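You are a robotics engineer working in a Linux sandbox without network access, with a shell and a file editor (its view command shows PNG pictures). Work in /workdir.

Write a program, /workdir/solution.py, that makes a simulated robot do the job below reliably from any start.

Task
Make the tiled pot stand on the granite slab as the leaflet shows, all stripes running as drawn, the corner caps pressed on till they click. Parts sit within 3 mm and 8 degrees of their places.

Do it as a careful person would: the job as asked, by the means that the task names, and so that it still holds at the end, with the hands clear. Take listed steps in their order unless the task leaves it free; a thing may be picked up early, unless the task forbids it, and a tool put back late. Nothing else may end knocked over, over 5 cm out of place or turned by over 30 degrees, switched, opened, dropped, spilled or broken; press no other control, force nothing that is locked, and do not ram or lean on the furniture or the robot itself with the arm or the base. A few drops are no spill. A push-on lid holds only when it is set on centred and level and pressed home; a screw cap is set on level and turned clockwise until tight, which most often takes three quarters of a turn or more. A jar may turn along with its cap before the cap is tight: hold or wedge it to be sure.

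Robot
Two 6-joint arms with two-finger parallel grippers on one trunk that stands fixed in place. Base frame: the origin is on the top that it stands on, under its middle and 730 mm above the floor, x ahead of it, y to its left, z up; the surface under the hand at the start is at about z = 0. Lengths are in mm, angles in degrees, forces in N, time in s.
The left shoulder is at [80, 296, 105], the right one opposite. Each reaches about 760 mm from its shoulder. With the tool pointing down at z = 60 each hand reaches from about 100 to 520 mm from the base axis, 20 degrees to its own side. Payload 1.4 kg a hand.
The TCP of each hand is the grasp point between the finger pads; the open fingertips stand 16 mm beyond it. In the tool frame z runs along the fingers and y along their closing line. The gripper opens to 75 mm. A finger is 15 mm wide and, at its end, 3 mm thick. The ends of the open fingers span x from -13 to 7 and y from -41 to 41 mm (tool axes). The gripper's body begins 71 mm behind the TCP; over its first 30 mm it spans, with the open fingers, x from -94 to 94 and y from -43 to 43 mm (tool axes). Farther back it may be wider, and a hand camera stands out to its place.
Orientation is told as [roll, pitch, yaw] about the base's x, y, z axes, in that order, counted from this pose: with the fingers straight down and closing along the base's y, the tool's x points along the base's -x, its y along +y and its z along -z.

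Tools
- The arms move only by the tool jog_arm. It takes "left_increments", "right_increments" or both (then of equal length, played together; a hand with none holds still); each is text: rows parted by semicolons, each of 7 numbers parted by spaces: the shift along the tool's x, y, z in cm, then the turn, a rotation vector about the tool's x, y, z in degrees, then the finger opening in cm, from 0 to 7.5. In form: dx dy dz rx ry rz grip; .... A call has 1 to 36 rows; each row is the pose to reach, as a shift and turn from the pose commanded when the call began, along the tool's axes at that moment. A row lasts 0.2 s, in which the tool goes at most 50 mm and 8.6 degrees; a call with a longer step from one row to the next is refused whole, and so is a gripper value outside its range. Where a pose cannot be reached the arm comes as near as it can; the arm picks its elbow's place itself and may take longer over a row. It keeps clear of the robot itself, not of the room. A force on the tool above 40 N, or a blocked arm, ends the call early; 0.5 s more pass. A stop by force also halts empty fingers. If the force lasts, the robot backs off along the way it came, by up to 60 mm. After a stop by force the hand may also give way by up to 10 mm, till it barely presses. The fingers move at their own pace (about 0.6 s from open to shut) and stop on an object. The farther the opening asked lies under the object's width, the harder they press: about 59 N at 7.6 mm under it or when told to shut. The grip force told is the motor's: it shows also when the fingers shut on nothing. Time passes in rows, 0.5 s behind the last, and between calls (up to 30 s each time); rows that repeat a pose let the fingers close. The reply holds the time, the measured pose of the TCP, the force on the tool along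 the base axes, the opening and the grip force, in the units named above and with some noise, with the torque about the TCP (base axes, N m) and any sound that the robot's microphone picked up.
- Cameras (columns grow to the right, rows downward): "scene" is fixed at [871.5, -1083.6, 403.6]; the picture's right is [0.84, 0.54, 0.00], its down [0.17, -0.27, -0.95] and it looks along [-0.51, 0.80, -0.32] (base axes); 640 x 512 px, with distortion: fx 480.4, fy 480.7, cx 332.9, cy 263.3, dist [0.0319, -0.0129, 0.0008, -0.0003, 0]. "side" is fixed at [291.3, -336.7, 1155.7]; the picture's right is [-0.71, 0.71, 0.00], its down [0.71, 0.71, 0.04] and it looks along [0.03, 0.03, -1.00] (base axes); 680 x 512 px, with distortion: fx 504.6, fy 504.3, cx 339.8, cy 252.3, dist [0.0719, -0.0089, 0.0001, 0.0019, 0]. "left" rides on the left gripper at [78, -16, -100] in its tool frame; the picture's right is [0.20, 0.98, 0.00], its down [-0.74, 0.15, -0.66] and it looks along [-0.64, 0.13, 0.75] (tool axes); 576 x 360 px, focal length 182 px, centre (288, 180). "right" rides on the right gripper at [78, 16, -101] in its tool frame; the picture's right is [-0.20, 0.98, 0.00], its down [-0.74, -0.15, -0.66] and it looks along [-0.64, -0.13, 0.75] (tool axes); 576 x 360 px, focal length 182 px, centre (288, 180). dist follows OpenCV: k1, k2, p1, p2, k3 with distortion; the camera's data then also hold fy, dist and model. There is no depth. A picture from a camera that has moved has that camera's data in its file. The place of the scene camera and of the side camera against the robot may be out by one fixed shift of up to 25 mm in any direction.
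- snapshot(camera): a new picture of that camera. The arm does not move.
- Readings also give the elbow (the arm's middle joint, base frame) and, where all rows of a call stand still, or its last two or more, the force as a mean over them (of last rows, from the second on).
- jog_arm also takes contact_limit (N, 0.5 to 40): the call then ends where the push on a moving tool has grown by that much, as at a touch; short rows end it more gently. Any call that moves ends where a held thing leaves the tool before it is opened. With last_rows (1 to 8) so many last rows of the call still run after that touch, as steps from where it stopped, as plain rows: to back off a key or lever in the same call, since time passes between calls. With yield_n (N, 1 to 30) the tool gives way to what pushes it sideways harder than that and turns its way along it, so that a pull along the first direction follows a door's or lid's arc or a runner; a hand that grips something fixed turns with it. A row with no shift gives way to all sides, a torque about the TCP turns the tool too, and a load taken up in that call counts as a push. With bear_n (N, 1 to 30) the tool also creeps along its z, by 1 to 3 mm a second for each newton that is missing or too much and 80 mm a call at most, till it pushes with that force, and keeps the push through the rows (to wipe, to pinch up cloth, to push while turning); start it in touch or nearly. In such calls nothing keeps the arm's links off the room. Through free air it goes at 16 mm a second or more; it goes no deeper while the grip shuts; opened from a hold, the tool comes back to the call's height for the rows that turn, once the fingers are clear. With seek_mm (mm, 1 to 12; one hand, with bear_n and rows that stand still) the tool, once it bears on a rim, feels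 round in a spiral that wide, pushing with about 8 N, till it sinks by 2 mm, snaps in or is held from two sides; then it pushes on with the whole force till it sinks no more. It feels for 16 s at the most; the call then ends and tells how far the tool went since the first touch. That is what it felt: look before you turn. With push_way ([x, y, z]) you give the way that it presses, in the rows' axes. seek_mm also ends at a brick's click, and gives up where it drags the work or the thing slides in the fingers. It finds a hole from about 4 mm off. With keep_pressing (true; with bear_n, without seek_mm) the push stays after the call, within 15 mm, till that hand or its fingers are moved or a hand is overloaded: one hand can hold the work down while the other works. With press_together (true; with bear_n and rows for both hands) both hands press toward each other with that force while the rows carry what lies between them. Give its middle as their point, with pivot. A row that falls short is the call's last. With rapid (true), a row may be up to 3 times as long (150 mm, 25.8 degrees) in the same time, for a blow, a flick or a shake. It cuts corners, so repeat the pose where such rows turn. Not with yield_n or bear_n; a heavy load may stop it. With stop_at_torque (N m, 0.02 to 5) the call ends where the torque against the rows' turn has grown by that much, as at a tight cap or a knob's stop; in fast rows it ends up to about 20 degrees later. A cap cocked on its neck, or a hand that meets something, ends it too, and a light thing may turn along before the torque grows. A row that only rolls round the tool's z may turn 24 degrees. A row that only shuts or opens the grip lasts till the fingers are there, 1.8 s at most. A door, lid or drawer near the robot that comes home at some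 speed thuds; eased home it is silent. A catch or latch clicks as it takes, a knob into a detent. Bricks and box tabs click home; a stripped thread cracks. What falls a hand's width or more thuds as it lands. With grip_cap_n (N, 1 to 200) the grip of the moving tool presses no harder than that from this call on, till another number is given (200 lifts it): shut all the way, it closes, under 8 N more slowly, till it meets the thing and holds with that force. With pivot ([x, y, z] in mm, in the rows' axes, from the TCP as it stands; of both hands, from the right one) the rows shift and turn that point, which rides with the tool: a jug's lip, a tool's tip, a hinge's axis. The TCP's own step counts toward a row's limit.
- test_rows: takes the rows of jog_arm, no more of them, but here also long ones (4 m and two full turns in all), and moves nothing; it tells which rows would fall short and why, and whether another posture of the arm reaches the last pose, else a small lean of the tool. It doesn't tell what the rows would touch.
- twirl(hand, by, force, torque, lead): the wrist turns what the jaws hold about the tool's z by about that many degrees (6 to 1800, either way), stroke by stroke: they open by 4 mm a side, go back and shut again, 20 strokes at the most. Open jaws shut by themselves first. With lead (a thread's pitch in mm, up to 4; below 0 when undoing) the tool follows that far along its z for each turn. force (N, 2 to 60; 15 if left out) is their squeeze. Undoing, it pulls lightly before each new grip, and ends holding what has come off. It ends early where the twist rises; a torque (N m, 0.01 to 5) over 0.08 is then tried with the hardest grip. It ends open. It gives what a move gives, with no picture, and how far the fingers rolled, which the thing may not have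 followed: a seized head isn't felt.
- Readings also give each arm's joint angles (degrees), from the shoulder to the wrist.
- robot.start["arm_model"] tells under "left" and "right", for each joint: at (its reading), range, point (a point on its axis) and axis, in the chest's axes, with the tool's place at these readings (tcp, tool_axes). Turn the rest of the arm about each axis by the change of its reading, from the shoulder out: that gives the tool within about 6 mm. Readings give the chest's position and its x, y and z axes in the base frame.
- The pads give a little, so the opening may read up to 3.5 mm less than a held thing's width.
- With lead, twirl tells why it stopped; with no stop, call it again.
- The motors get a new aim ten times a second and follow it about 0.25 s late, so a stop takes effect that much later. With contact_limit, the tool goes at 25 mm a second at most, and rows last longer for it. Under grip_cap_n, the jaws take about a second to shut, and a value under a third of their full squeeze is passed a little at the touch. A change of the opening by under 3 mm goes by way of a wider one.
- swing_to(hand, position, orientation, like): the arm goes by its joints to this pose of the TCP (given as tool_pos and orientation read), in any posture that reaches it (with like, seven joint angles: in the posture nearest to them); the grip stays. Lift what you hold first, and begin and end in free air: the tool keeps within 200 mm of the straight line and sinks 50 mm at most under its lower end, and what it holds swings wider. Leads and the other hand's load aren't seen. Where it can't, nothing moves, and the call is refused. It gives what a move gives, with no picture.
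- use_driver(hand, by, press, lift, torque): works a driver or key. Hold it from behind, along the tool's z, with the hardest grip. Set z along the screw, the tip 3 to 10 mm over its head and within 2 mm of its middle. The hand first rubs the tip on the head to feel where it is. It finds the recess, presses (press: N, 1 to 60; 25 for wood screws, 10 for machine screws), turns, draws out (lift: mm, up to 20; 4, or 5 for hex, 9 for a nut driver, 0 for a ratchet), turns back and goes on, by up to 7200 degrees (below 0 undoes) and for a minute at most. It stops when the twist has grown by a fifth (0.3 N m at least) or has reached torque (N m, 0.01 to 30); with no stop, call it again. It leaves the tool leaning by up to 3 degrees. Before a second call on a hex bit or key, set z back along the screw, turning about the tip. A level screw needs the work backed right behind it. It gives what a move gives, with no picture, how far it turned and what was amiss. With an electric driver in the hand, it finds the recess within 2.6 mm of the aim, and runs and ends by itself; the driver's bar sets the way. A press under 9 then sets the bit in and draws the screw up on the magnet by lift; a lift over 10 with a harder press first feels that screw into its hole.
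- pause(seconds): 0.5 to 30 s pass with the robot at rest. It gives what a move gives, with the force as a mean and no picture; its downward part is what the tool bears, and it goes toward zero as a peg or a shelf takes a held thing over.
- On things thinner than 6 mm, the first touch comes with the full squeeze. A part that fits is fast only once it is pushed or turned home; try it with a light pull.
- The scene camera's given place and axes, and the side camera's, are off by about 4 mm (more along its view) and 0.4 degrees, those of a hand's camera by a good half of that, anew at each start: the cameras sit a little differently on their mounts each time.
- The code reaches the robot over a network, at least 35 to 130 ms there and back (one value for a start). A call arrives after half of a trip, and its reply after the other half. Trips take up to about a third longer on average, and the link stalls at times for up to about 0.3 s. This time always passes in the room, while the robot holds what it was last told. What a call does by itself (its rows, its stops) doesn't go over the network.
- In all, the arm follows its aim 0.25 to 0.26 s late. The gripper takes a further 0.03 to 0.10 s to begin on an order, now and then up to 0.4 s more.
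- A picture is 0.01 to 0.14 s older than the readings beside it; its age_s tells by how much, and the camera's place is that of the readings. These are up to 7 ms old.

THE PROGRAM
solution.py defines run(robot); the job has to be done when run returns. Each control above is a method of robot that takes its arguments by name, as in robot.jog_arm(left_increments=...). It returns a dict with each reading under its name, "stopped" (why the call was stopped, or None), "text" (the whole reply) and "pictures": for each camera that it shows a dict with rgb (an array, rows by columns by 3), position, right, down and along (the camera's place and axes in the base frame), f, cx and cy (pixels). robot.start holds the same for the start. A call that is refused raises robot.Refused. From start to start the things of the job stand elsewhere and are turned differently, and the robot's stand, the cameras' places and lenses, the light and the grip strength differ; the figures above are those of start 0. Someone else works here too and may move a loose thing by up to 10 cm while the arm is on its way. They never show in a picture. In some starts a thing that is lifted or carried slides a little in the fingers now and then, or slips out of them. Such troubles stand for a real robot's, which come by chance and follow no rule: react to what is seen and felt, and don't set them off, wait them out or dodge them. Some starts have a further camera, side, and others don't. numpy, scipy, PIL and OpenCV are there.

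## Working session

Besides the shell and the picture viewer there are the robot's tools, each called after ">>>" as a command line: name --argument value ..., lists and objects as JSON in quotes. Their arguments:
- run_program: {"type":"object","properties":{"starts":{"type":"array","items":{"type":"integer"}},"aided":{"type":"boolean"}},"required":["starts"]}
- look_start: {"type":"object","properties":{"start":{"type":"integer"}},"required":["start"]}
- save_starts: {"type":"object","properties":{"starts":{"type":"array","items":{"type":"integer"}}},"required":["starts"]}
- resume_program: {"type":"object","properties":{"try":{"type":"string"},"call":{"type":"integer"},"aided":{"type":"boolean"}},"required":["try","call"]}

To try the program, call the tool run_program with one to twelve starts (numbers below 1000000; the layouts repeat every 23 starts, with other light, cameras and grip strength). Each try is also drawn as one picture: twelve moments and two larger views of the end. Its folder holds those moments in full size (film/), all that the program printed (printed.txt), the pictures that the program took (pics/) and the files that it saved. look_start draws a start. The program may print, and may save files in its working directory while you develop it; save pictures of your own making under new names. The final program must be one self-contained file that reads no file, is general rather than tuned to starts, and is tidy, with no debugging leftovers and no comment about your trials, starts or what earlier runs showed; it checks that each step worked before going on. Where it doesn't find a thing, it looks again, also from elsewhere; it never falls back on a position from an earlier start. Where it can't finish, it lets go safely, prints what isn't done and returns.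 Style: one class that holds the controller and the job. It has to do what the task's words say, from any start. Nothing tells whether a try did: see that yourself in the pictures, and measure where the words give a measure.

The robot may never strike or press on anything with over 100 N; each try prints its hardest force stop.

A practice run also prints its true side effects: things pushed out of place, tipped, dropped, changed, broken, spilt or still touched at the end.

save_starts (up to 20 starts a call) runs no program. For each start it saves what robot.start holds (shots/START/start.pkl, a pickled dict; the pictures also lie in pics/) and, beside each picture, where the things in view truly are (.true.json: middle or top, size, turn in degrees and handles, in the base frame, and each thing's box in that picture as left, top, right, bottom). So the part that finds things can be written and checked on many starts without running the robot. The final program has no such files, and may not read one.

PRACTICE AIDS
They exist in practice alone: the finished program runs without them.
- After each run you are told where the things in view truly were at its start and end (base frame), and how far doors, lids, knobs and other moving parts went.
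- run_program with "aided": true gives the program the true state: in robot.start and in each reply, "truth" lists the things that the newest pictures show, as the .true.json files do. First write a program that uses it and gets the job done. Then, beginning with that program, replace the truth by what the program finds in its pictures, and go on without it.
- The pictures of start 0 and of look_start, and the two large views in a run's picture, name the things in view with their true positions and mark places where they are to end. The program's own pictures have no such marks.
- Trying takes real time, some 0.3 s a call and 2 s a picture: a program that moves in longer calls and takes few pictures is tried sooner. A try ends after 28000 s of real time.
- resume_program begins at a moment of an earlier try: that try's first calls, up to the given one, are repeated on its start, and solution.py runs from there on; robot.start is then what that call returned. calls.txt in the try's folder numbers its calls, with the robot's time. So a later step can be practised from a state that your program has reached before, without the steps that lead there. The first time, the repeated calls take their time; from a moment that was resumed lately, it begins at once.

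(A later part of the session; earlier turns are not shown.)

```bash
cd /workdir/dev; cat src/a_head.py
```

```text
"""Assembles the tiled pot stand: corner caps, edge strips, centre tile, grey tiles, cream tiles.

Lengths are in mm, angles in degrees.  Poses are 4 x 4 matrices; a part's frame lies in the
middle of its underside, with x along its stripes or its length.
"""
import itertools
from contextlib import suppress
from functools import lru_cache
from types import SimpleNamespace as Record

import cv2
import numpy as np
from scipy.spatial.transform import Rotation

cv2.setNumThreads(1)

# ---------------------------------------------------------------------------- the kit
SLAB_HALF, SLAB_BOTTOM, SLAB_TOP, PIN_TOP = 102.0, 3.0, 16.0, 24.0
PITCH, RIDGE, BEVEL = 52.0, 5.6, 0.6
RIB = ((1.4, 0), (1.4, 2.9), (0, RIDGE))        # half of a rib's section, as (side, height)
BORDER, DOWEL, HOLE_RADIUS = 89.5, 50.0, 3.4
THICKNESS = 11.0
STEPS = ("cap", "strip", "centre", "grey", "cream")
NAMES = {"cap": "corner cap", "strip": "edge strip", "centre": "centre tile",
         "grey": "grey tile", "cream": "cream tile"}
TILES = ("centre", "grey", "cream")
HALF = {"cap": (9.0, 9.0), "strip": (78.0, 9.0), "centre": (24.0, 24.0),
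        "grey": (24.0, 24.0), "cream": (24.0, 24.0)}
# One quarter of the pattern as (x, y, direction); the rest follows by quarter turns.
QUARTER = {"cap": (BORDER, BORDER, 0), "strip": (0, BORDER, 0), "centre": (0, 0, 0),
           "grey": (0, PITCH, 0), "cream": (PITCH, PITCH, 0)}
# The tiles' bands from the middle outward, as (outer limit, brightness).
BANDS = {"centre": ((6.6, .45), (9.8, 1), (15.15, .45), (19.45, 1), (24, .45)),
         "grey": ((2.7, .35), (7.65, .5), (14.6, 1), (18.65, .5), (21.1, .8), (24, .5)),
         "cream": ((3.85, .55), (8.9, 1), (11, .8), (14.55, 1), (20.15, .65), (24, 1))}
TABLE_SHADE = 0.3
# Each kind's range of warmth and of brightness against the table.
COLOURS = {"cap": (0.15, 1, 0.6, 9), "strip": (0.05, 0.5, 0.5, 1.6), "centre": (0, 0.5, 1.2, 9),
           "grey": (-0.12, 0.12, 1.2, 9), "cream": (-0.05, 0.25, 1.4, 9)}
LEAFLET_HALF, LEAFLET_LENGTH, LEAFLET_LEAN, WALL_GAP = 210.0, 297.0, 60.0, 145.0

# ---------------------------------------------------------------------------- the robot
SIDES = {"left": 1, "right": -1}
JOINT_MIN = np.array([-148, -88, 16, -88, 2, -118.0])
JOINT_MAX = np.array([173, 118, 175, 88, 178, 118.0])
FRICTION = np.array([0.25, 0.65, 0.6, 0.55, 0.55, 0.38])     # lag of a sliding joint
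# An arm's model: joint offsets, sag, shift and turn of its foot, shift and turn of its camera.
MODEL = np.array([0.0] * 6 + [0, 0.3, 0.6, 0.45, -0.43, 0] + [0, 0, 0, 0, -0.6, 0] + [0] * 6)
MODEL_SPREAD = np.array([1.5, 1.5, 2, 3, 3, 2, 0.01, 0.15, 0.6, 0.3, 0.2, 0.01,
                         12, 8, 5, 0.5, 0.6, 0.3, 0.7, 0.7, 0.7, 0.3, 0.3, 0.3])
FOLDED = np.array([35, -10, 105, 84, 90, 0.0])
PARKED = np.array([12, -16, 62, 80, 90, 0.0])     # with the hand high above the other's way
UNLIKE = np.array([40, 35, 40, 25, 20, 70])     # changes of the joints that give a fresh view
SCATTER = np.array([8, 35, 35, 10, 10, 25])     # of a detour's polar waypoints
STRETCHED = 70.0                                # elbow angle under which the hand settles late
OPEN = 75.0
CARRY_HEIGHT = 48.0
EASY_REACH, FULL_REACH = 490.0, 830.0           # from a shoulder to a part
RUN_UP = 11.0                                   # from the fingertips to a part that they shove
PATIENCE = 40                                   # steps without a part put in its place
TILTS = (0, 12, -12, 22, -24, 31, -33, 39)      # of the fingers about their closing line
SWING = 38.0                                    # of the fingers to each side, to roll a cap over
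ROLL_LOW, ROLL_HIGH = 7.0, 10.0                 # heights at which it is gripped and let go
DEPTH = {"cap": 7.0, "strip": 6.5, "centre": 5.8, "grey": 5.8, "cream": 5.3}     # of the grip
TIP, TIP_BACK, TIP_FRONT = 16.0, -6.0, 4.5     # the corners with which a finger first touches
FOCUS, MIDDLE, PICTURE = 181.8, np.array([287.5, 179.5]), (360, 576)
# A finger's sections from tip to root as (z, x of its back, x of its front, thickness).
FINGER = ((14, -6.5, 5.7, 2.8), (-13, -27.3, 5.7, 7.7), (-47, -49, 5.7, 22), (-66, -63, 10, 24))
# Balls (x, y, z, radius) that cover upper arm, forearm, wrist and gripper in their frames.
BALLS = tuple(np.array(balls, float) for balls in (
    [(0, 0, z, 48) for z in (0, 66, 132, 198, 264)],
    [(-30, 0, 25, 45)] + [(-60, 0, z, 40) for z in (65, 110, 155, 200)],
    [(0, 0, 0, 44), (0, 0, 74, 42)],
    [(-44, 0, -125, 38), (35, 0, -118, 22), (80, 0, -106, 24)]
    + [(x, y, -84, 26) for x in (-12, -70) for y in (-24, 24)]))
# The left gripper and an arm's foot with the room that the robot keeps round them.
GUARDED = np.array([(-44, 0, -125, 38), (35, -8, -118, 22), (76, -16, -128, 24)]
                   + [(x, y, -77, 26) for x in (-12, -68) for y in (-43, 0, 43)], float)
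FOOT = np.array([41, 112, 35.0])
FEET = ((0, 0), (60, 300), (60, -300))
MAST = np.array([(0, 0, 110), (-120, 0, 590.0)])
# Balls that cover the mast and the arms' feet.
TRUNK = np.array([(0, 0, 25, 52), (0, 0, 70, 46)]
                 + [(*centre, 42) for centre in np.linspace(*MAST, 13)]
                 + [(60, y, z, 44) for y in (300, -300) for z in (10, 55)], float)

# Colour channels in which an edge is brighter on a known side.
LIGHT, BRASS, ANY = np.full(3, 1 / 3), np.array([0.55, 0, -0.85]), np.zeros(3)


# ---------------------------------------------------------------------------- geometry
def shift(x=0.0, y=0.0, z=0.0):
    pose = np.eye(4)
    pose[:3, 3] = x, y, z
    return pose


def spin(axis, angle):
    """Turn (or array of turns) about coordinate axis 0, 1 or 2."""
    angle = np.radians(angle)
    pose = np.zeros(np.shape(angle) + (4, 4))
    i, j = (axis + 1) % 3, (axis + 2) % 3
    pose[..., axis, axis] = pose[..., 3, 3] = 1
    pose[..., i, i] = pose[..., j, j] = np.cos(angle)
    pose[..., j, i] = np.sin(angle)
    pose[..., i, j] = -pose[..., j, i]
    return pose


def flat(x, y, yaw, z=0.0):
    """A level pose."""
    return shift(x, y, z) @ spin(2, yaw)


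def heading(pose):
    return np.degrees(np.arctan2(pose[..., 1, 0], pose[..., 0, 0]))


def lean(pose):
    """The angle between a frame's z axis and the vertical."""
    return np.degrees(np.arccos(np.clip(pose[2, 2], -1, 1)))


def levelled(pose, z=None):
    return flat(pose[0, 3], pose[1, 3], heading(pose), pose[2, 3] if z is None else z)


def from_vector(vector):
    """Pose from a shift and a rotation vector."""
    pose = shift(*vector[:3])
    pose[:3, :3] = cv2.Rodrigues(np.radians(np.array(vector[3:6], float)))[0]
    return pose


def to_vector(pose):
    turn = Rotation.from_matrix(pose[..., :3, :3]).as_rotvec(degrees=True)
    return np.concatenate([pose[..., :3, 3], turn], axis=-1)


def inverse(pose):
    return np.linalg.inv(pose)


def carry(pose, points):
    """Points of a frame (or of an array of frames) in its parent's coordinates."""
    return points @ np.swapaxes(pose[..., :3, :3], -1, -2) + pose[..., None, :3, 3]


def length(vectors):
    return np.sqrt(np.sum(np.square(vectors), axis=-1))


def box_distance(points, pose, half):
    """Signed distance of points from a box that stands on the xy plane of its frame."""
    out = np.abs(carry(inverse(pose), points) - (0, 0, half[2])) - half
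    return length(np.maximum(out, 0)) + np.minimum(out.max(axis=-1), 0)


def segment_distance(points, start, end):
    along = end - start
    part = np.clip(np.sum((points - start) * along, -1) / np.sum(along * along, -1), 0, 1)
    return length(points - start - part[..., None] * along)


def leaflet_distance(points, leaflet):
    """Signed distance from the leaning leaflet and the wall behind it.

    The leaflet's frame lies in the middle of its foot, with x toward the wall.
    """
    x, y, z = np.moveaxis(carry(inverse(leaflet), points), -1, 0)
    slope = np.radians(LEAFLET_LEAN)
    front = z * np.cos(slope) - x * np.sin(slope)
    beside = np.maximum(np.abs(y) - LEAFLET_HALF - 12, z - LEAFLET_LENGTH * np.sin(slope))
    return np.minimum(np.maximum(front, beside), WALL_GAP - x)


def depth_in_hull(points, corners):
    """How far points lie inside the convex hull of the corners, as seen from above."""
    ways = spin(2, np.arange(0, 360, 5.0))[:, :2, 0].T
    return ((np.array(corners) @ ways).max(axis=0) - points[..., :2] @ ways).min(axis=-1)


def half_size(kind):
    return np.array([*HALF[kind], THICKNESS / 2])


def outline(kind):
    """Points round the underside of a part."""
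    x, y = HALF[kind]
    return np.array([(a, b, 0) for a in np.linspace(-x, x, 2 + int(x // 16)) for b in (-y, 0, y)])


def overlap(first, second):
    """Whether two parts claim the same piece of table."""
    return any(box_distance(carry(a.pose, 0.8 * outline(a.kind) + (0, 0, THICKNESS / 2)), b.pose,
                            half_size(b.kind)).min() < 0
               for a, b in ((first, second), (second, first)))


def loose_part(kind, pose, sharpness=0.6, inserted=False, upright=False):
    """A part that is not yet known to be in its place, and how sharply it has been seen.

    An upright strip stands on its narrow side; a rough one lies on the slab, on any side.
    """
    return Record(kind=kind, pose=pose, sharpness=sharpness, inserted=inserted, upright=upright,
                  rough=False, nudges=0)


def width(kind):
    return 2 * HALF[kind][1]


# ---------------------------------------------------------------------------- kinematics
def links(side, q):
    """Frames of upper arm, forearm, wrist and tool for joint angles q, from the shoulder."""
    q = np.moveaxis(np.asarray(q, float), -1, 0)
    upper = spin(2, -side * q[0]) @ shift(x=20) @ spin(1, q[1])
    fore = upper @ shift(z=264) @ spin(1, q[2])
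    wrist = fore @ shift(x=-60, z=245) @ spin(1, q[3])
    tool = (wrist @ shift(z=74) @ spin(0, side * (90 - q[4])) @ spin(2, -side * q[5])
            @ shift(x=44, z=166.3))
    return upper, fore, wrist, tool


def to_polar(q):
    """Joint angles with the three pitch joints told as wrist radius, height and pitch."""
    upper, fore = np.radians(q[..., 1]), np.radians(q[..., 1] + q[..., 2])
    polar = np.array(q, float)
    polar[..., 1] = 264 * np.sin(upper) + 245 * np.sin(fore) - 60 * np.cos(fore)
    polar[..., 2] = 264 * np.cos(upper) + 245 * np.cos(fore) + 60 * np.sin(fore)
    polar[..., 3] = q[..., 1:4].sum(axis=-1)
    return polar


def from_polar(polar):
    """The inverse of to_polar; not a number where the wrist is out of reach."""
    radius, height, fore = polar[..., 1], polar[..., 2], np.hypot(60, 245)
    cosine = (radius ** 2 + height ** 2 - 264 ** 2 - fore ** 2) / (2 * 264 * fore)
    bend = np.arccos(np.where(np.abs(cosine) < 1.01, np.clip(cosine, -1, 1), np.nan))
    q = np.array(polar, float)
    q[..., 1] = np.degrees(np.arctan2(radius, height)
                           - np.arctan2(fore * np.sin(bend), 264 + fore * np.cos(bend)))
    q[..., 2] = np.degrees(bend + np.arctan2(60, 245))
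    q[..., 3] = polar[..., 3] - q[..., 1] - q[..., 2]
    return q


def solve_joints(side, tool):
    """Joint angles for a tool pose that is told from the shoulder."""
    hub = (tool @ shift(x=-44, z=-166.3))[..., :3, 3]
    azimuth = np.degrees(np.arctan2(hub[..., 1], hub[..., 0]))
    axes = spin(2, -azimuth) @ tool
    pitch = np.arctan2(axes[..., 0, 2], axes[..., 2, 2]) % (2 * np.pi)
    return from_polar(np.stack([
        -side * azimuth, length(hub[..., :2]) - 20 - 74 * np.sin(pitch),
        hub[..., 2] - 74 * np.cos(pitch), np.degrees(pitch),
        90 + side * np.degrees(np.arcsin(np.clip(axes[..., 1, 2], -1, 1))),
        -side * np.degrees(np.arctan2(axes[..., 1, 0], axes[..., 1, 1]))], axis=-1))


def joint_room(q):
    """Degrees to the nearest joint limit; negative where out of range or reach."""
    return np.nan_to_num(np.minimum(q - JOINT_MIN, JOINT_MAX - q).min(axis=-1), nan=-99)


def joint_errors(q, model):
    """What the joints truly stand beyond their readings: offsets and sag under weight."""
    pitch = np.radians(np.cumsum(q[..., 1:4], axis=-1))
    wrist = np.sin(pitch[..., 2])
    fore = np.sin(pitch[..., 1] - 0.24) + 0.3 * wrist
    sag = np.stack([0 * wrist, 1.3 * np.sin(pitch[..., 0]) + fore, fore, wrist,
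                    np.cos(np.radians(q[..., 4])) * np.cos(pitch[..., 2]), 0 * wrist], axis=-1)
    return model[:6] + model[6:12] * sag


def camera_mount(side):
    """The nominal pose of a hand's camera in its tool frame."""
    axes = np.array([[0.2029 * side, -0.7385, -0.6429], [0.9792, 0.1531 * side, 0.1332 * side],
                     [0.0, -0.6566, 0.7543]])
    mount = shift(78.14, -16.25 * side, -100.66)
    mount[:3, :3] = Rotation.from_matrix(axes).as_matrix()
    return mount


def shoulder(side):
    return shift(60, 300 * side, 105)


def reached(arm, q):
    """Where the links of an arm truly are when its joints read q."""
    return [arm.base @ frame for frame in links(arm.side, q + joint_errors(q, arm.model))]


def tool_pose(arm, q):
    return reached(arm, q)[3]


def joints_for(arm, pose):
    """The readings at which the tool truly has this pose."""
    true = solve_joints(arm.side, inverse(arm.base) @ pose)
    return true - joint_errors(true - joint_errors(true, arm.model), arm.model)


def hovering(arm, pose):
    """The posture above a tool pose from which the arm looks before it comes down."""
    high, low = (joints_for(arm, shift(z=z) @ pose) for z in (44, 34))
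    return high if joint_room(high) > 1 else low


def set_model(arm, model):
    """Gives an arm a model, and the places of foot and camera that follow from it."""
    arm.model = model
    arm.base = shoulder(arm.side) @ from_vector(model[12:18])
    arm.mount = shift(z=TIP) @ from_vector(model[18:24]) @ shift(z=-TIP) @ arm.finger_mount


def lookout_postures():
    """An even spread of postures from which a hand camera overlooks the table."""
    low, high = (-125, 190, 170, 130, 65, -112), (100, 480, 330, 190, 115, 112)
    postures = from_polar(np.random.default_rng(0).uniform(low, high, (5500, 6)))
    tips = shoulder(1) @ links(1, postures)[3] @ shift(z=TIP)
    return postures[(joint_room(postures) > 3) & (tips[:, 2, 3] > 85)]


def finger_corners(opening):
    """Corners in the tool frame, by finger, section and corner."""
    return np.array([[[(x, sign * (opening / 2 + y), z) for x in (back, front) for y in (0, thick)]
                      for z, back, front, thick in FINGER] for sign in (1, -1)])


def arm_balls(arm, q):
    """Centres and radii of the balls that cover an arm but for its fingers."""
    balls = [part.copy() for part in BALLS]
    balls[3][1:3, 1] = -arm.side * np.array([8, 16])
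    centres = [carry(frame, part[:, :3]) for frame, part in zip(reached(arm, q), balls)]
    return np.concatenate(centres, axis=-2), np.concatenate(balls)[:, 3]


def guard_room(side, q, opening):
    """How far a hand stays from its own upper arm, from the arms' feet and from the mast."""
    upper, _, _, tool = links(side, q)
    tips = finger_corners(opening).reshape(-1, 3)
    centres = carry(tool, np.vstack([GUARDED[:, :3] * (1, side, 1), tips]))
    bone = carry(upper, BALLS[0][[0, -1], :3])
    gaps = [segment_distance(centres, bone[..., :1, :], bone[..., 1:, :]) - 42,
            segment_distance(centres, *MAST - shoulder(side)[:3, 3]) - 44]
    gaps += [box_distance(centres, shift(0, y, -105), FOOT) for y in (0, -600 * side)]
    return (np.min(gaps, axis=0) - np.r_[GUARDED[:, 3], np.zeros(len(tips))]).min(axis=-1)


def resampled(path, progress, marks):
    """The postures at which the progress along a joint path passes the marks."""
    return np.stack([np.interp(marks, progress, joint) for joint in path.T], axis=1)


def efforts(side, path, step, turn):
    """How many rows of that step and turn each leg of a joint path takes."""
    tools = links(side, path)[3]
    moves = to_vector(inverse(tools[:-1]) @ tools[1:])
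    return np.maximum(length(moves[:, :3]) / step, length(moves[:, 3:]) / turn)


def paced(side, path, step, turn):
    """Picks rows from a dense joint path so that the tool starts and stops softly."""
    effort = np.r_[0, np.cumsum(efforts(side, path, step, turn) + 1e-9)]
    speed = np.ones(int(effort[-1] + 3))
    speed[[1, -2]], speed[[0, -1]] = 0.7, 0.3
    return resampled(path, effort, np.cumsum(speed) / speed.sum() * effort[-1])


def between(corners, count=16):
    """A dense path of straight legs through the given corners."""
    legs = [np.linspace(a, b, count, endpoint=False) for a, b in zip(corners, corners[1:])]
    return np.concatenate(legs + [[corners[-1]]])


def detours(ends):
    """Yields pairs of polar waypoints: drawn in and raised step by step, then scattered."""
    for radius, rise, upright in itertools.product((600, 340, 270, 205), (0, 35, 80), (0, 1)):
        via = ends.copy()
        via[:, 1] = np.clip(via[:, 1], 190 * upright, radius)
        if upright:
            via[:, 2:5] = to_polar(FOLDED)[2:5] - (50, 0, 0)
        via[:, 2] += rise
        yield via
    for scatter in np.random.default_rng(0).normal(size=(50, 2, 6)):
        yield np.linspace(*ends, 6)[[1, -2]] + (0, 0, 20, 0, 0, 0) + scatter * SCATTER


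def finger_skin(opening):
    """Points that lie densely on the fingers' long edges, in the tool frame."""
    corners = finger_corners(opening)
    edges = [np.linspace(corners[:, k], corners[:, k + 1], 5) for k in range(len(FINGER) - 1)]
    return np.reshape(edges, (-1, 3))


def symmetries(kind):
    """The turns that leave a part looking the same."""
    return spin(2, np.arange(0.0, 360, {"cap": 20, "centre": 90}.get(kind, 180)))


@lru_cache(None)
def grasps(kind):
    """The ways to hold a part: the tool's poses in its frame, and what each one costs."""
    poses, costs = [], []
    yaws = range(0, 360, {"cap": 20, "strip": 180}.get(kind, 90))
    for yaw, tilt, along in itertools.product(yaws, TILTS, (0, 28, -28, 62, -62)):
        if along and kind != "strip":
            continue
        tool = spin(2, yaw) @ spin(1, 180 - tilt)
        anchor = np.clip((TIP_BACK + TIP_FRONT) / 2 + tilt / 7.5, TIP_BACK, TIP_FRONT)
        tips = carry(tool, np.array([(x, 0, TIP) for x in (anchor, TIP_BACK, TIP_FRONT)]))
        height = THICKNESS - DEPTH[kind] - 0.045 * abs(tilt) - tips[:, 2].min()
        poses.append(shift(along - tips[0, 0], -tips[0, 1], height) @ tool)
        costs.append((tilt / 22) ** 2 + (along / 30) ** 2)
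    return np.array(poses), np.array(costs)


def rolling_holds(tilts, height):
    """The tool's poses, at these tilts, with a cap's middle between the pads at that height."""
    return shift(z=height) @ spin(1, 180 - np.array(tilts, float)) @ shift(z=2 - TIP)


@lru_cache(None)
def pokes():
    """The ways to set the shut fingertips on the middle of a part, and what each one costs."""
    tilts = np.outer((20, 35, 46, 53, 58, 62), (1, -1)).ravel()
    ways = list(itertools.product(range(0, 360, 15), (0, *tilts)))
    poses = [shift(z=THICKNESS + FINGER[0][3] * abs(np.sin(np.radians(tilt))))
             @ spin(2, yaw) @ spin(0, tilt) @ spin(1, 180) @ shift(z=-TIP) for yaw, tilt in ways]
    return np.array(poses), np.array([(tilt / 15) ** 2 for _, tilt in ways])


def strokes(kind):
    """Yields the ways to move a part over the table: by a push from beside or a drag on its top.

    Each is (way, offset of the fingertips, their run-up, longest move, cost), in the part's frame.
    """
    strip = kind == "strip"
    for turn, along in itertools.product(range(0, 360, 10), (0, 55, -55) if strip else (0,)):
        way = spin(2, turn)[:3, 0]
        if not strip or abs(way[1]) > 0.7:
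            track = (along, 0, THICKNESS / 2) - np.arange(60)[:, None] * way
            start = track[np.argmax(box_distance(track, np.eye(4), half_size(kind)) >= RUN_UP)]
            farthest, cost = (70, 3) if along else (140, 0)
            yield way, shift(*start[:2], 2.5 - THICKNESS), RUN_UP - 3, farthest, cost
        if not along and turn % 30 == 0:
            yield way, np.eye(4), 0, 60, 12


# ---------------------------------------------------------------------------- pictures
def project(points):
    """Pixels of points in camera coordinates; points behind it land far outside."""
    depth = points[..., 2:]
    return np.where(depth > 5, points[..., :2] / np.maximum(depth, 5) * FOCUS + MIDDLE, -1e3)


def sample(image, pixels):
    """An image's values at fractional pixels."""
    pixels = np.clip(pixels, -1e3, 2e3).astype(np.float32)
    grid = pixels.reshape(len(pixels), -1, 2)
    values = cv2.remap(np.asarray(image, np.float32), grid, None, cv2.INTER_LINEAR)
    return values.reshape(pixels.shape[:-1] + image.shape[2:])


def fill_hull(mask, pixels, value):
    hull = cv2.convexHull(np.clip(pixels, -3e3, 3e3).astype(np.float32))
    cv2.fillConvexPoly(mask, np.round(hull).astype(np.int32), value)


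def straight_edge(start, end, dark_side, channel=LIGHT, spacing=3.0):
    """Samples of an edge, one per row: point, tangent, way to its dark side, channel."""
    start, end = np.array(start, float), np.array(end, float)
    count = max(2, int(length(end - start) / spacing) + 1)
    rest = np.r_[(end - start) / length(end - start), dark_side, channel]
    return np.c_[np.linspace(start, end, count), np.tile(rest, (count, 1))]


def round_edge(centre, radius, angles, outward, channel):
    """Samples of a level arc, laid out like those of a straight edge."""
    way = np.c_[np.cos(angles), np.sin(angles), 0 * angles]
    return np.c_[centre + radius * way, np.cross((0, 0, 1), way), outward * way,
                 np.tile(channel, (len(angles), 1))]


def moved_edges(pose, edges):
    turn = pose[:3, :3].T
    return np.c_[carry(pose, edges[:, :3]), edges[:, 3:6] @ turn, edges[:, 6:9] @ turn,
                 edges[:, 9:]]


def hidden(eye, points, pose, half):
    """Which points a box hides from the eye."""
    local = inverse(pose @ shift(z=THICKNESS / 2))
    start = carry(local, eye[None])
    ray = carry(local, points) - start
    ray[np.abs(ray) < 1e-9] = 1e-9
    near, far = (-half - start) / ray, (half - start) / ray
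    enter, leave = np.minimum(near, far).max(axis=1), np.maximum(near, far).min(axis=1)
    return (enter < leave) & (enter < 1) & (leave > 0)


def find_edges(view, pose, edges, reach):
    """Looks across each edge sample for the true edge, up to reach pixels away.

    Returns the samples that can be seen, the pixels found, their normals and whether found.
    """
    points = carry(pose, edges[:, :3])
    pixels = project(points)
    seen = sample(view.clear, pixels) > 0.99
    if not seen.any():
        return edges[seen], pixels[seen], pixels[seen], seen[seen]
    edges, points, pixels = edges[seen], points[seen], pixels[seen]
    tangent = project(points + 0.1 * edges[:, 3:6] @ pose[:3, :3].T) - pixels
    tangent /= length(tangent)[:, None] + 1e-12
    normal = tangent[:, ::-1] * (-1, 1)
    dark = project(points + 0.1 * edges[:, 6:9] @ pose[:3, :3].T) - pixels
    normal *= np.where(np.sum(dark * normal, 1) < 0, -1, 1)[:, None]
    offsets = np.arange(-reach - 1, reach + 1.01, 0.5)
    track = pixels[:, None] + normal[:, None] * offsets[:, None]
    tracks = track[:, None] + np.array([-0.8, 0, 0.8])[:, None, None] * tangent[:, None, None]
    profile = sample(view.image, tracks).mean(axis=1)
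    step = profile[:, :-3] - profile[:, 3:]
    offsets = offsets[:-3] + 0.75
    grey = step.mean(axis=2)
    unsigned = np.sqrt(grey ** 2 + 2 * np.sum((step - grey[..., None]) ** 2, axis=2))
    strength = np.where(edges[:, 9:12].any(axis=1)[:, None],
                        np.einsum("nkc,nc->nk", step, edges[:, 9:12]), unsigned)
    peak = (strength[:, 1:-1] >= strength[:, :-2]) & (strength[:, 1:-1] > strength[:, 2:])
    rating = peak * strength[:, 1:-1] / (1 + (offsets[1:-1] / reach) ** 2)
    best, rows = rating.argmax(axis=1) + 1, np.arange(len(edges))
    before, top, after = (strength[rows, best + k] for k in (-1, 0, 1))
    fine = np.clip(0.5 * (after - before) / np.maximum(2 * top - before - after, 1e-6), -1, 1)
    found = (rating.max(axis=1) > 0) & (top > 4)
    return edges, pixels + normal * (offsets[best] + 0.5 * fine)[:, None], normal, found


def fit_pose(view, prior, samples, spread, reaches=(5, 3, 2, 1.5), start=None):
    """Refines a thing's pose in the camera's frame so that its edges meet the picture's.

    spread is how far the pose may change, along and about the thing's own axes.  Blur moves
    all edges alike toward their dark side; that swell is found along with the pose.
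    """
    stiffness = np.diag(1 / np.square(np.r_[spread, 0.1]))
    pose, swell = prior if start is None else start, 0.0
    for reach in reaches:
        edges, pixels, normal, found = find_edges(view, pose, samples, reach)
        if found.sum() < 6:
            return Record(pose=prior, count=0, share=0.0)
        points, pixels, normal = edges[found, :3], pixels[found], normal[found]
        for scale in (reach / 2, reach / 3, reach / 4):
            seen = carry(pose, points)
            miss = np.sum((project(seen) - pixels) * normal, axis=1) + swell
            slope = np.c_[normal, -np.sum(normal * seen[:, :2], 1) / seen[:, 2]]
            slope = slope * FOCUS / seen[:, 2:] @ pose[:3, :3]
            jacobian = np.c_[slope, np.radians(np.cross(points, slope)), np.ones(len(miss))]
            weighted = jacobian.T / (1 + (miss / scale) ** 2) / 0.5 ** 2
            information = weighted @ jacobian + stiffness
            pull = weighted @ miss + stiffness @ np.r_[to_vector(inverse(prior) @ pose), swell]
            change = -np.linalg.solve(information, pull)
            pose, swell = pose @ from_vector(change), swell + change[6]
    found[found] = np.abs(miss) < 0.8
    view.swell = swell  #dbg
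    return Record(pose=pose, count=found.sum(), share=found.mean(), edges=edges, met=found,
                  information=information[:6, :6])
```

```bash
cd /workdir/dev; cat src/d_motion.py src/f_plan.py
```

```text
# ---------------------------------------------------------------------------- the job
class PotStandBuilder:
    """Sees through the hand cameras, steers both arms by their joints and does the job."""

    def __init__(self, robot):
        self.robot = robot
        self.arms = [Record(name=name, side=side, finger_mount=camera_mount(side), grip=OPEN,
                            lag=np.array([FRICTION, FRICTION]), held=None, sights=[], unsure=True)
                     for name, side in SIDES.items()]
        self.clicks = 0                           # caps that have snapped on and stayed on
        self.lost = None                          # where a part last left the fingers
        self.read(robot.start)
        for arm in self.arms:
            set_model(arm, MODEL)
            arm.command = arm.q.copy()
        self.slab = self.leaflet = None
        self.slab_places, self.misfit = [], 0.0
        self.lookouts = lookout_postures()
        self.parts, self.placed = [], []          # loose in the world's frame, in the slab's
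        self.slots = [Record(kind=kind, pose=spin(2, turn) @ flat(*place, SLAB_TOP), failures=0)
                      for kind, place in QUARTER.items()
                      for turn in range(0, 1 if kind == "centre" else 360, 90)]
        x, y = np.meshgrid(np.arange(-120.0, 860, 30), np.arange(-990.0, 991, 30))
        self.ground = np.c_[x.ravel(), y.ravel(), np.full(x.size, THICKNESS)]
        self.seen, self.interest = np.zeros(len(self.ground)), np.ones(len(self.ground))
        self.footing = list(FEET)                 # places where there is known to be table
        self.active, self.failed_picks = self.arms[0], []
        self.fetches = 0                          # picks in a row that have come to nothing

    # ------------------------------------------------------------------------ moving
    def other(self, arm):
        return self.arms[arm is self.arms[0]]

    def read(self, reply):
        """Takes in a reply: postures, openings, a part that has slipped out, clicks."""
        for arm in self.arms:
            tool = shift(*reply[arm.name + "_tool_pos"])
            tool[:3, :3] = Rotation.from_euler(
                "xyz", reply[arm.name + "_orientation"], degrees=True).as_matrix()
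            arm.q = solve_joints(arm.side, inverse(shoulder(arm.side)) @ tool @ spin(1, 180))
            arm.angles = list(reply[arm.name + "_joint angles"])
            arm.opening = reply[arm.name + "_gripper_width"]
            arm.force = np.array(reply[arm.name + "_ft_force"])
            if arm.held is not None and arm.opening < arm.held.width - 4:
                debug("LOST", arm.held.kind, arm.opening, tool[:3, 3])  #dbg
                self.lost, arm.held = tool_pose(arm, arm.q) @ arm.held.pose, None
        heard = str(reply.get("heard"))
        self.clicks += heard.count("snap") - heard.count("pop")
        if reply.get("heard"): debug("heard", heard, self.clicks)  #dbg
        return reply

    def settle(self, arm):
        """Commands the present posture outright, so that the command is known exactly."""
        arm.command = arm.q.copy()
        tool = shoulder(arm.side) @ links(arm.side, arm.command)[3] @ spin(1, 180)
        turn = Rotation.from_matrix(tool[:3, :3]).as_euler("xyz", degrees=True)
        with suppress(self.robot.Refused):
            reply = self.read(self.robot.swing_to(hand=arm.name, position=tool[:3, 3].tolist(),
                                                  orientation=turn.tolist(), like=arm.angles))
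            arm.unsure = bool(reply["stopped"])

    def play(self, arm, postures, grips=None, retreat=True, **options):
        """Commands one posture a row; tells whether all rows were played without a stop.

        Where the robot keeps the arm off itself, the arm goes back a few rows.
        """
        grips = np.full(len(postures), arm.grip) if grips is None else np.array(grips)
        track = np.vstack([arm.command, postures])
        if len(postures):                          # the first may be too far off for one row
            lead = np.linspace(*track[:2], int(efforts(arm.side, track[:2], 45, 8)[0]) + 2)[1:-1]
            postures, grips = np.vstack([lead, postures]), np.r_[[grips[0]] * len(lead), grips]
        for first in range(0, len(postures), 36):
            batch = postures[first:first + 36]
            steps = to_vector(inverse(links(arm.side, arm.command)[3]) @ links(arm.side, batch)[3])
            rows = np.c_[steps[:, :3] / 10, steps[:, 3:], grips[first:first + 36] / 10]
            text = ";".join(" ".join(f"{value:.4f}" for value in row) for row in rows)
            try:
                reply = self.read(self.robot.jog_arm(**{arm.name + "_increments": text}, **options))
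            except self.robot.Refused:
                return False
            if reply["stopped"] or options or any("out of reach" in key for key in reply):
                debug("stopped", arm.name, reply["stopped"], [k + ":" + str(reply[k]) for k in reply if "reach" in k or "seek" in k])  #dbg
                arm.command, arm.unsure = arm.q.copy(), True
                if retreat and "would meet" in reply["text"]:
                    nearest = np.argmin(length(track - arm.q))
                    self.play(arm, track[nearest::-1][:7], retreat=False)
                return False
            arm.command = batch[-1].copy()
        if track[-12:, 2].min() < STRETCHED and np.ptp(track[-12:, 2]) > 1:
            self.read(self.robot.pause(seconds=1.0))
        return True

    def clearance(self, arm, q, grip=None, held=None, other_q=None):
        """How far an arm in these postures stays from table, leaflet, robot and itself."""
        centres, radii = arm_balls(arm, q)
        grip = arm.grip if grip is None else grip
        floor = np.minimum((centres[..., 2] - radii).min(axis=-1),
                           3 * guard_room(arm.side, q, grip) - 12)
        tips = finger_corners(grip).reshape(-1, 3)
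        if held is not None:
            tips = np.vstack([tips, carry(held.pose, outline(held.kind))])
        centres = np.concatenate([centres, carry(tool_pose(arm, q), tips)], axis=-2)
        radii = np.r_[radii, np.zeros(len(tips))]
        other = self.other(arm)
        others, sizes = arm_balls(other, other.q if other_q is None else other_q)
        others, sizes = np.vstack([others, TRUNK[:, :3]]), np.r_[sizes + 20, TRUNK[:, 3]]
        outer = len(BALLS[0]) + 2
        gaps = length(centres[..., outer:, None, :] - others) - radii[outer:, None] - sizes
        room = np.minimum(floor, gaps.min(axis=(-1, -2)))
        if self.leaflet is not None:
            room = np.minimum(room, (leaflet_distance(centres, self.leaflet) - radii).min(axis=-1))
        return room

    def lowest(self, arm, q):
        """Height of the lowest point of the arm, the fingers and what they hold."""
        tips = finger_corners(arm.grip).reshape(-1, 3)
        if arm.held is not None:
            tips = np.vstack([tips, carry(arm.held.pose, outline(arm.held.kind))])
        centres, radii = arm_balls(arm, q)
        return np.minimum(carry(tool_pose(arm, q), tips)[..., 2].min(axis=-1),
                          (centres[..., 2] - radii + 8).min(axis=-1))

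    def route(self, arm, goal, margin=20, other_q=None):
        """A free joint path to the goal, drawn in and raised as far as needed, or None."""
        ends = np.array([arm.command, goal])
        margin = min(margin, self.clearance(arm, ends, held=arm.held, other_q=other_q).min() - 2)
        floor = min(CARRY_HEIGHT - 8, self.lowest(arm, ends).min() - 2)
        slack = min(0, joint_room(ends).min() - 0.5)
        ends = to_polar(ends)
        best, most = None, max(margin - 8, margin / 2)
        for via in detours(ends):
            path = from_polar(between([ends[0], *via, ends[1]], 24))
            if joint_room(path).min() > slack and self.lowest(arm, path).min() >= floor:
                room = self.clearance(arm, path, held=arm.held, other_q=other_q).min()
                if room >= margin:
                    return path
                if room > most:
                    best, most = path, room
        return best

    def follow(self, arm, path):
        """Runs along a joint path; tells whether the arm got to its end."""
        played = self.play(arm, paced(arm.side, path, 36, 7.5))
        miss = to_vector(inverse(tool_pose(arm, arm.q)) @ tool_pose(arm, arm.command))
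        if not played or length(miss[:3]) > 20 or length(miss[3:]) > 4:
            debug("follow short", arm.q - path[-1])  #dbg
            arm.unsure = True
            return False
        return True

    def travel(self, arm, goal, margin=20):
        """Moves through free air to a posture; tells whether the arm got there."""
        self.rise(arm, CARRY_HEIGHT - 6, 8)
        if arm.unsure:
            self.settle(arm)
        path = self.route(arm, goal, margin)
        if path is None: debug("no route", arm.name, arm.command, goal)  #dbg
        there = path is not None and self.follow(arm, path)
        if not there and self.clearance(arm, arm.q, held=arm.held) < 20:
            self.back_off(arm)
        return there

    def back_off(self, arm):
        """Takes an arm that is in a tight place a little way toward more room."""
        goals = arm.q + np.random.default_rng(0).normal(0, 5, (300, 6))
        goals = goals[(joint_room(goals) > 0) & (self.lowest(arm, goals) > self.lowest(arm, arm.q))]
        if len(goals):
            room = self.clearance(arm, np.linspace(arm.q, goals, 4), held=arm.held).sum(axis=0)
            debug("back off", float(self.clearance(arm, arm.q, held=arm.held)), float(room.max() / 4))  #dbg
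            self.follow(arm, between([arm.q, goals[room.argmax()]]))

    def lags(self, arm, way):
        """How far the joints trail their commands while they slide in these ways (+1, -1, 0)."""
        return way * arm.lag[(way < 0).astype(int), np.arange(6)]

    def line(self, arm, start, move, step):
        """Postures that carry the tool along a line, as far as its joints allow, led by their lag.

        They lie step apart, and closer where a joint has far to go.
        """
        tools = np.array([shift(*share) @ start for share in np.linspace(0, move, 41)])
        path = joints_for(arm, tools)
        path = path[np.cumprod(joint_room(path) > -1.5, dtype=bool)]
        if len(path) < 2:
            return np.zeros((0, 6))
        slope = np.gradient(path, length(move) / 40, axis=0)
        path += self.lags(arm, np.sign(slope) * (np.abs(slope) > 0.015))
        effort = np.cumsum(np.maximum(1 / step, np.abs(slope).max(axis=1) / 2)) * length(move) / 40
        path = resampled(path, effort, np.linspace(effort[0], effort[-1], int(effort[-1]) + 2))
        return np.clip(path, JOINT_MIN - 1, JOINT_MAX + 1)

    def rise(self, arm, height=CARRY_HEIGHT, slack=1):
        """Lifts straight up till the lowest point of hand and load is at that height."""
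        lift = height - self.lowest(arm, arm.q)
        if lift > slack:
            path = self.line(arm, tool_pose(arm, arm.q), (0, 0, lift), 2.5)
            self.play(arm, np.vstack([arm.q, path[:3], path[4:-1:4], path[-1:]]))

    def descend(self, arm, pose, height, push=0.0):
        """Comes down on a pose with every joint sliding a known way, so that its lag is known.

        The run-up lies height above the pose; the command ends push below it.
        """
        if arm.unsure:
            self.rise(arm)
            self.settle(arm)
        heights = np.r_[np.linspace(height, 0, int(height / 3) + 2), -push]
        path = joints_for(arm, np.array([shift(z=z) @ pose for z in heights]))
        if joint_room(path).min() < -1.5:
            return False
        way = np.where(path[-2] < path[0] - 0.1, -1, 1)
        lag, run_up = self.lags(arm, way), way * np.clip(1.0 - np.abs(path[-2] - path[0]), 0.3, 1)
        tool = tool_pose(arm, arm.q)
        lift = pose[2, 3] + height - tool[2, 3]
        upward = self.line(arm, tool, (0, 0, lift), 5) if lift > 3 else ()
        rows = np.vstack([arm.command, *upward])
        lead = paced(arm.side, between([rows[-1], path[0] - run_up - lag]), 12, 5)
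        rows = np.vstack([rows[1:], lead, path[0] - run_up + lag, path[0] - run_up / 2 + lag,
                          path + lag])
        if not self.play(arm, rows):
            return False
        debug("descend", way * (path[-2] - arm.q), arm.lag[(way < 0).astype(int), np.arange(6)], arm.force)  #dbg
        if not push and arm.force[2] < 3.5 and (tool_pose(arm, arm.q) - pose)[2, 3] < 6:
            back = (way < 0).astype(int), np.arange(6)
            arm.lag[back] = np.clip(arm.lag[back] + 0.55 * way * (path[-2] - arm.q), -0.3, 1.3)
        return True

    def set_grip(self, arm, opening, ease=False):
        """Moves the fingers; with ease, the arm first eases off whatever it presses on."""
        grips = [arm.grip] * 2 * ease + [opening] * 2
        arm.grip = opening
        self.play(arm, np.array([arm.q if ease else arm.command] * len(grips)), grips)

    # ------------------------------------------------------------------------ planning
    def elbow_room(self, arm, q, grip, ignore=None):
        """How far fingers and gripper stay from the slab and the loose parts."""
        tools = tool_pose(arm, q)
        centres, radii = arm_balls(arm, q)
        points = np.concatenate([carry(tools, finger_skin(grip)), centres], axis=-2)
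        radii = np.r_[np.zeros(points.shape[-2] - len(radii)), radii + 3]
        gaps = [box_distance(points, part.pose, half_size(part.kind))
                for part in self.parts if part is not ignore]
        if ignore is None or not self.is_raised(ignore):
            gaps.append(self.slab_gap(points))
        else:                                          # the part lies on the slab
            bare = box_distance(points, self.slab, np.array([SLAB_HALF, SLAB_HALF, SLAB_TOP / 2]))
            gaps += [bare + 2, points[..., 2] + 2]
            gaps += [box_distance(points, part.pose, half_size(part.kind)) + 2
                     for part in self.on_slab()
                     if not overlap(part, ignore) or part.kind != ignore.kind]
        return (np.min(gaps + [points[..., 2] + 20], axis=0) - radii).min(axis=-1)

    def strain(self, arm, tools):
        """Postures for tool poses, and how awkward each is to reach and to lift from."""
        q = joints_for(arm, tools)
        lifted = joints_for(arm, shift(z=34) @ tools)
        room = np.minimum(joint_room(q), joint_room(lifted))
        stretch = length(tools[..., :2, 3] - arm.base[:2, 3]) / 450
        return q, np.where(room > 2, 8 / np.maximum(room, 2) + stretch ** 2, np.inf)

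    def grudge(self, arm, tools):
        """A cost on tool poses near those at which the arm has failed; infinite after three."""
        count = sum(length(to_vector(inverse(tool) @ tools) / (25, 25, 25, 9, 9, 25)) < 1
                    for tried, tool in self.failed_picks if tried is arm)
        return np.where(count < 3, 25 * count, np.inf)

    def pick_costs(self, arm, part):
        """What each of the part's grasps costs where it lies; infinite where it is barred."""
        poses, costs = grasps(part.kind)
        q, strain = self.strain(arm, part.pose @ poses)
        costs = costs + strain + (np.inf if part.upright else 0)
        able = np.isfinite(costs)
        if able.any():
            grip = width(part.kind) + 7
            room = self.clearance(arm, q[able], grip, other_q=PARKED)
            near = self.elbow_room(arm, q[able], grip, part)
            costs[able] += np.where((room > 2) & (near > 1),
                                    20 / np.maximum(room, 2) + 6 / np.maximum(near, 1), np.inf)
        return costs

    def slot_costs(self, arm, kind, poses):
        """For each grasp the cost of its best free slot, with that slot and the part's turn."""
        slots = [slot for slot in self.slots if slot.kind == kind]
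        turns = symmetries(kind)
        places = np.array([slot.pose @ turns for slot in slots]).reshape(-1, 4, 4)
        q, costs = self.strain(arm, self.slab @ places[:, None] @ poses)
        costs += 1.5 * np.repeat([slot.failures for slot in slots], len(turns))[:, None]
        tilt = -np.degrees(np.arcsin(poses[:, 2, 0]))
        costs[:, (tilt > 35) | (tilt < -29) | (np.abs(poses[:, 0, 3]) > 45)] = np.inf
        if kind == "grey":
            costs += 2 * np.abs(poses[:, 1, 1])      # the fingers have more room along the stripes
        able = np.isfinite(costs)
        if able.any():
            room = self.clearance(arm, q[able], width(kind), other_q=PARKED)
            costs[able] += np.where(room > 8, 40 / np.maximum(room, 8), np.inf)
        best = costs.argmin(axis=0)
        return costs.min(axis=0), [(slots[index // len(turns)], places[index]) for index in best]

    def free_spot(self, arm, kind, holds):
        """The best free place on the table at which the arm can have these holds on a part."""
        middle = self.ground[(self.seen > 0.3) & (self.ground[:, 0] > 100)
                             & (self.inland(self.ground) > 15)]
        yaws = np.arange(0, 360, 30)
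        spots = np.reshape([flat(x, y, yaw) for x, y, _ in middle for yaw in yaws], (-1, 4, 4))
        q, costs = self.strain(arm, spots[:, None] @ np.array(holds))
        costs = costs.mean(axis=1)
        spots, q, costs = (one[np.isfinite(costs)] for one in (spots, q, costs))
        gap = self.table_room(kind, spots)
        spots, q, costs = (one[gap > 12] for one in (spots, q, costs + 60 / np.maximum(gap, 12)))
        onward = 30 + length(spots[:, :3, 3] - self.slab[:3, 3]) / 30
        poses, own = grasps(kind)
        for taker in self.arms:
            ending = own + self.slot_costs(taker, kind, poses)[0]
            chosen = np.argsort(ending)[:54 if kind == "cap" else 12]
            for index in chosen[np.isfinite(ending[chosen])]:
                strain = self.strain(taker, spots @ poses[index])[1]
                onward = np.minimum(onward, ending[index] + strain)
        for index in np.argsort(costs + onward)[:200]:
            if (self.clearance(arm, q[index], width(kind), other_q=PARKED).min() > 5
                    and self.elbow_room(arm, q[index], width(kind) + 14).min() > 3):
                return spots[index]
        return None

    def table_room(self, kind, spots, ignore=None):
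        """How far a part at these spots would lie from everything else."""
        points = carry(spots, outline(kind) + (0, 0, THICKNESS / 2))
        gaps = [box_distance(points, part.pose, half_size(part.kind))
                for part in self.parts if part is not ignore]
        gaps += [length(points[..., :2] - foot) - 120 for foot in FEET]
        gaps += [self.slab_gap(points) - 5, leaflet_distance(points, self.leaflet) - 30]
        return np.minimum(np.min(gaps, axis=(0, -1)), 40)

    def choose_pick(self, kind):
        """The best (arm, part, grasp): straight to a slot if it can be, else by the table."""
        poses, options = grasps(kind)[0], []
        for arm in self.arms:
            ending = self.slot_costs(arm, kind, poses)[0]
            for part in self.loose(kind):
                costs = self.pick_costs(arm, part) + (arm is not self.active)
                costs += np.where(np.isfinite(ending), ending, 50)
                costs += self.grudge(arm, part.pose @ poses)
                costs -= 100 * self.is_raised(part)    # one that lies on the slab is in the way
                options += [(costs[index], arm, part, poses[index], np.isfinite(ending[index]))
                            for index in np.argsort(costs)[:8] if np.isfinite(costs[index])]
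        for cost, arm, part, grasp, direct in sorted(options, key=lambda option: option[0])[:16]:
            direct &= not part.rough
            if ((direct or self.free_spot(arm, kind, [grasp]) is not None) and self.route(
                    arm, hovering(arm, part.pose @ grasp), other_q=PARKED) is not None):
                debug("choose", kind, arm.name, part.pose[:2, 3], "tilt", float(180 - lean(grasp)), float(cost))  #dbg
                return arm, part, grasp
        return None

    def poke_costs(self, arm, part, offset=np.eye(4), move=(0, 0, 0)):
        """What each way costs of setting the shut fingertips at a part and sliding them."""
        poses, costs = pokes()
        start, leeway = levelled(part.pose) @ offset @ poses, 8 if self.is_raised(part) else 3
        for tools in (start, shift(*move) @ start):
            q, strain = self.strain(arm, tools)
            costs = costs + strain / 2 + np.nan_to_num(np.maximum(48 - q[:, 2], 0)) / 2.5
            able = np.isfinite(costs)
            if not able.any():
                return costs
            room = self.clearance(arm, q[able], 0, other_q=PARKED)
            room = np.minimum(room, self.elbow_room(arm, q[able], 0, part) + leeway)
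            costs[able] += np.where(room > 1, 10 / np.maximum(room, 1), np.inf)
        return costs + self.grudge(arm, start)

    def awkwardness(self, part, spots):
        """How ill a part would lie at these spots: far off, beside the robot or crowded."""
        places = spots[..., :3, 3]
        far = np.maximum(self.reach_to(places) - EASY_REACH, 0)
        back = np.maximum(200 - places[..., 0], 0) + 4 * np.maximum(-self.inland(places), 0)
        crowded = 40 - self.table_room(part.kind, spots, part)
        return far * (1 + far / 120) / 5 + back / 8 + crowded / 4

    def shoves(self, part):
        """Yields (cost, offset, move) for the pushes and drags that leave a part lying better."""
        if part.upright:                               # a drag across its top tips it over
            for move in np.outer((28, -28), part.pose[:3, 1]):
                cost = self.awkwardness(part, (shift(*move) @ part.pose)[None])[0]
                yield cost - 100, shift(z=width(part.kind) - THICKNESS), move
            return
        lying, shares = levelled(part.pose, 0), np.linspace(0, 1, 15)[:, None]
        for way, offset, run_up, farthest, cost in strokes(part.kind):
            if run_up and self.is_raised(part):
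                continue
            way = lying[:3, :3] @ way
            moves = shares * way * farthest
            spots = np.array([shift(*move) @ lying for move in moves])
            room = self.table_room(part.kind, spots, part)
            costs = self.awkwardness(part, spots) + length(moves) / 30
            costs[np.minimum.accumulate(room) < min(room[0], 2) - 2] += 20
            best = 3 + np.argmin(costs[3:])
            if costs[best] < costs[0] + 3:
                yield cost + costs[best] - costs[0], offset, moves[best] + run_up * way

    def choose_shove(self, parts):
        """The best (arm, part, poke, move) to bring a part to where it can be grasped, or None."""
        options, poses = [], pokes()[0]
        for part in parts:
            for cost, offset, move in self.shoves(part):
                skin = carry(offset @ poses, finger_skin(0))
                gap = box_distance(skin, np.eye(4), half_size(part.kind)).min(axis=1)
                for arm in self.arms:
                    costs = (self.poke_costs(arm, part, offset, move) / 2 + cost
                             + np.maximum(4 - gap, 0))
                    options.append((costs.min(), arm, part, offset @ poses[costs.argmin()], move))
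        best = min(options, key=lambda option: option[0], default=(np.inf,))
        return best[1:] if np.isfinite(best[0]) else None
```

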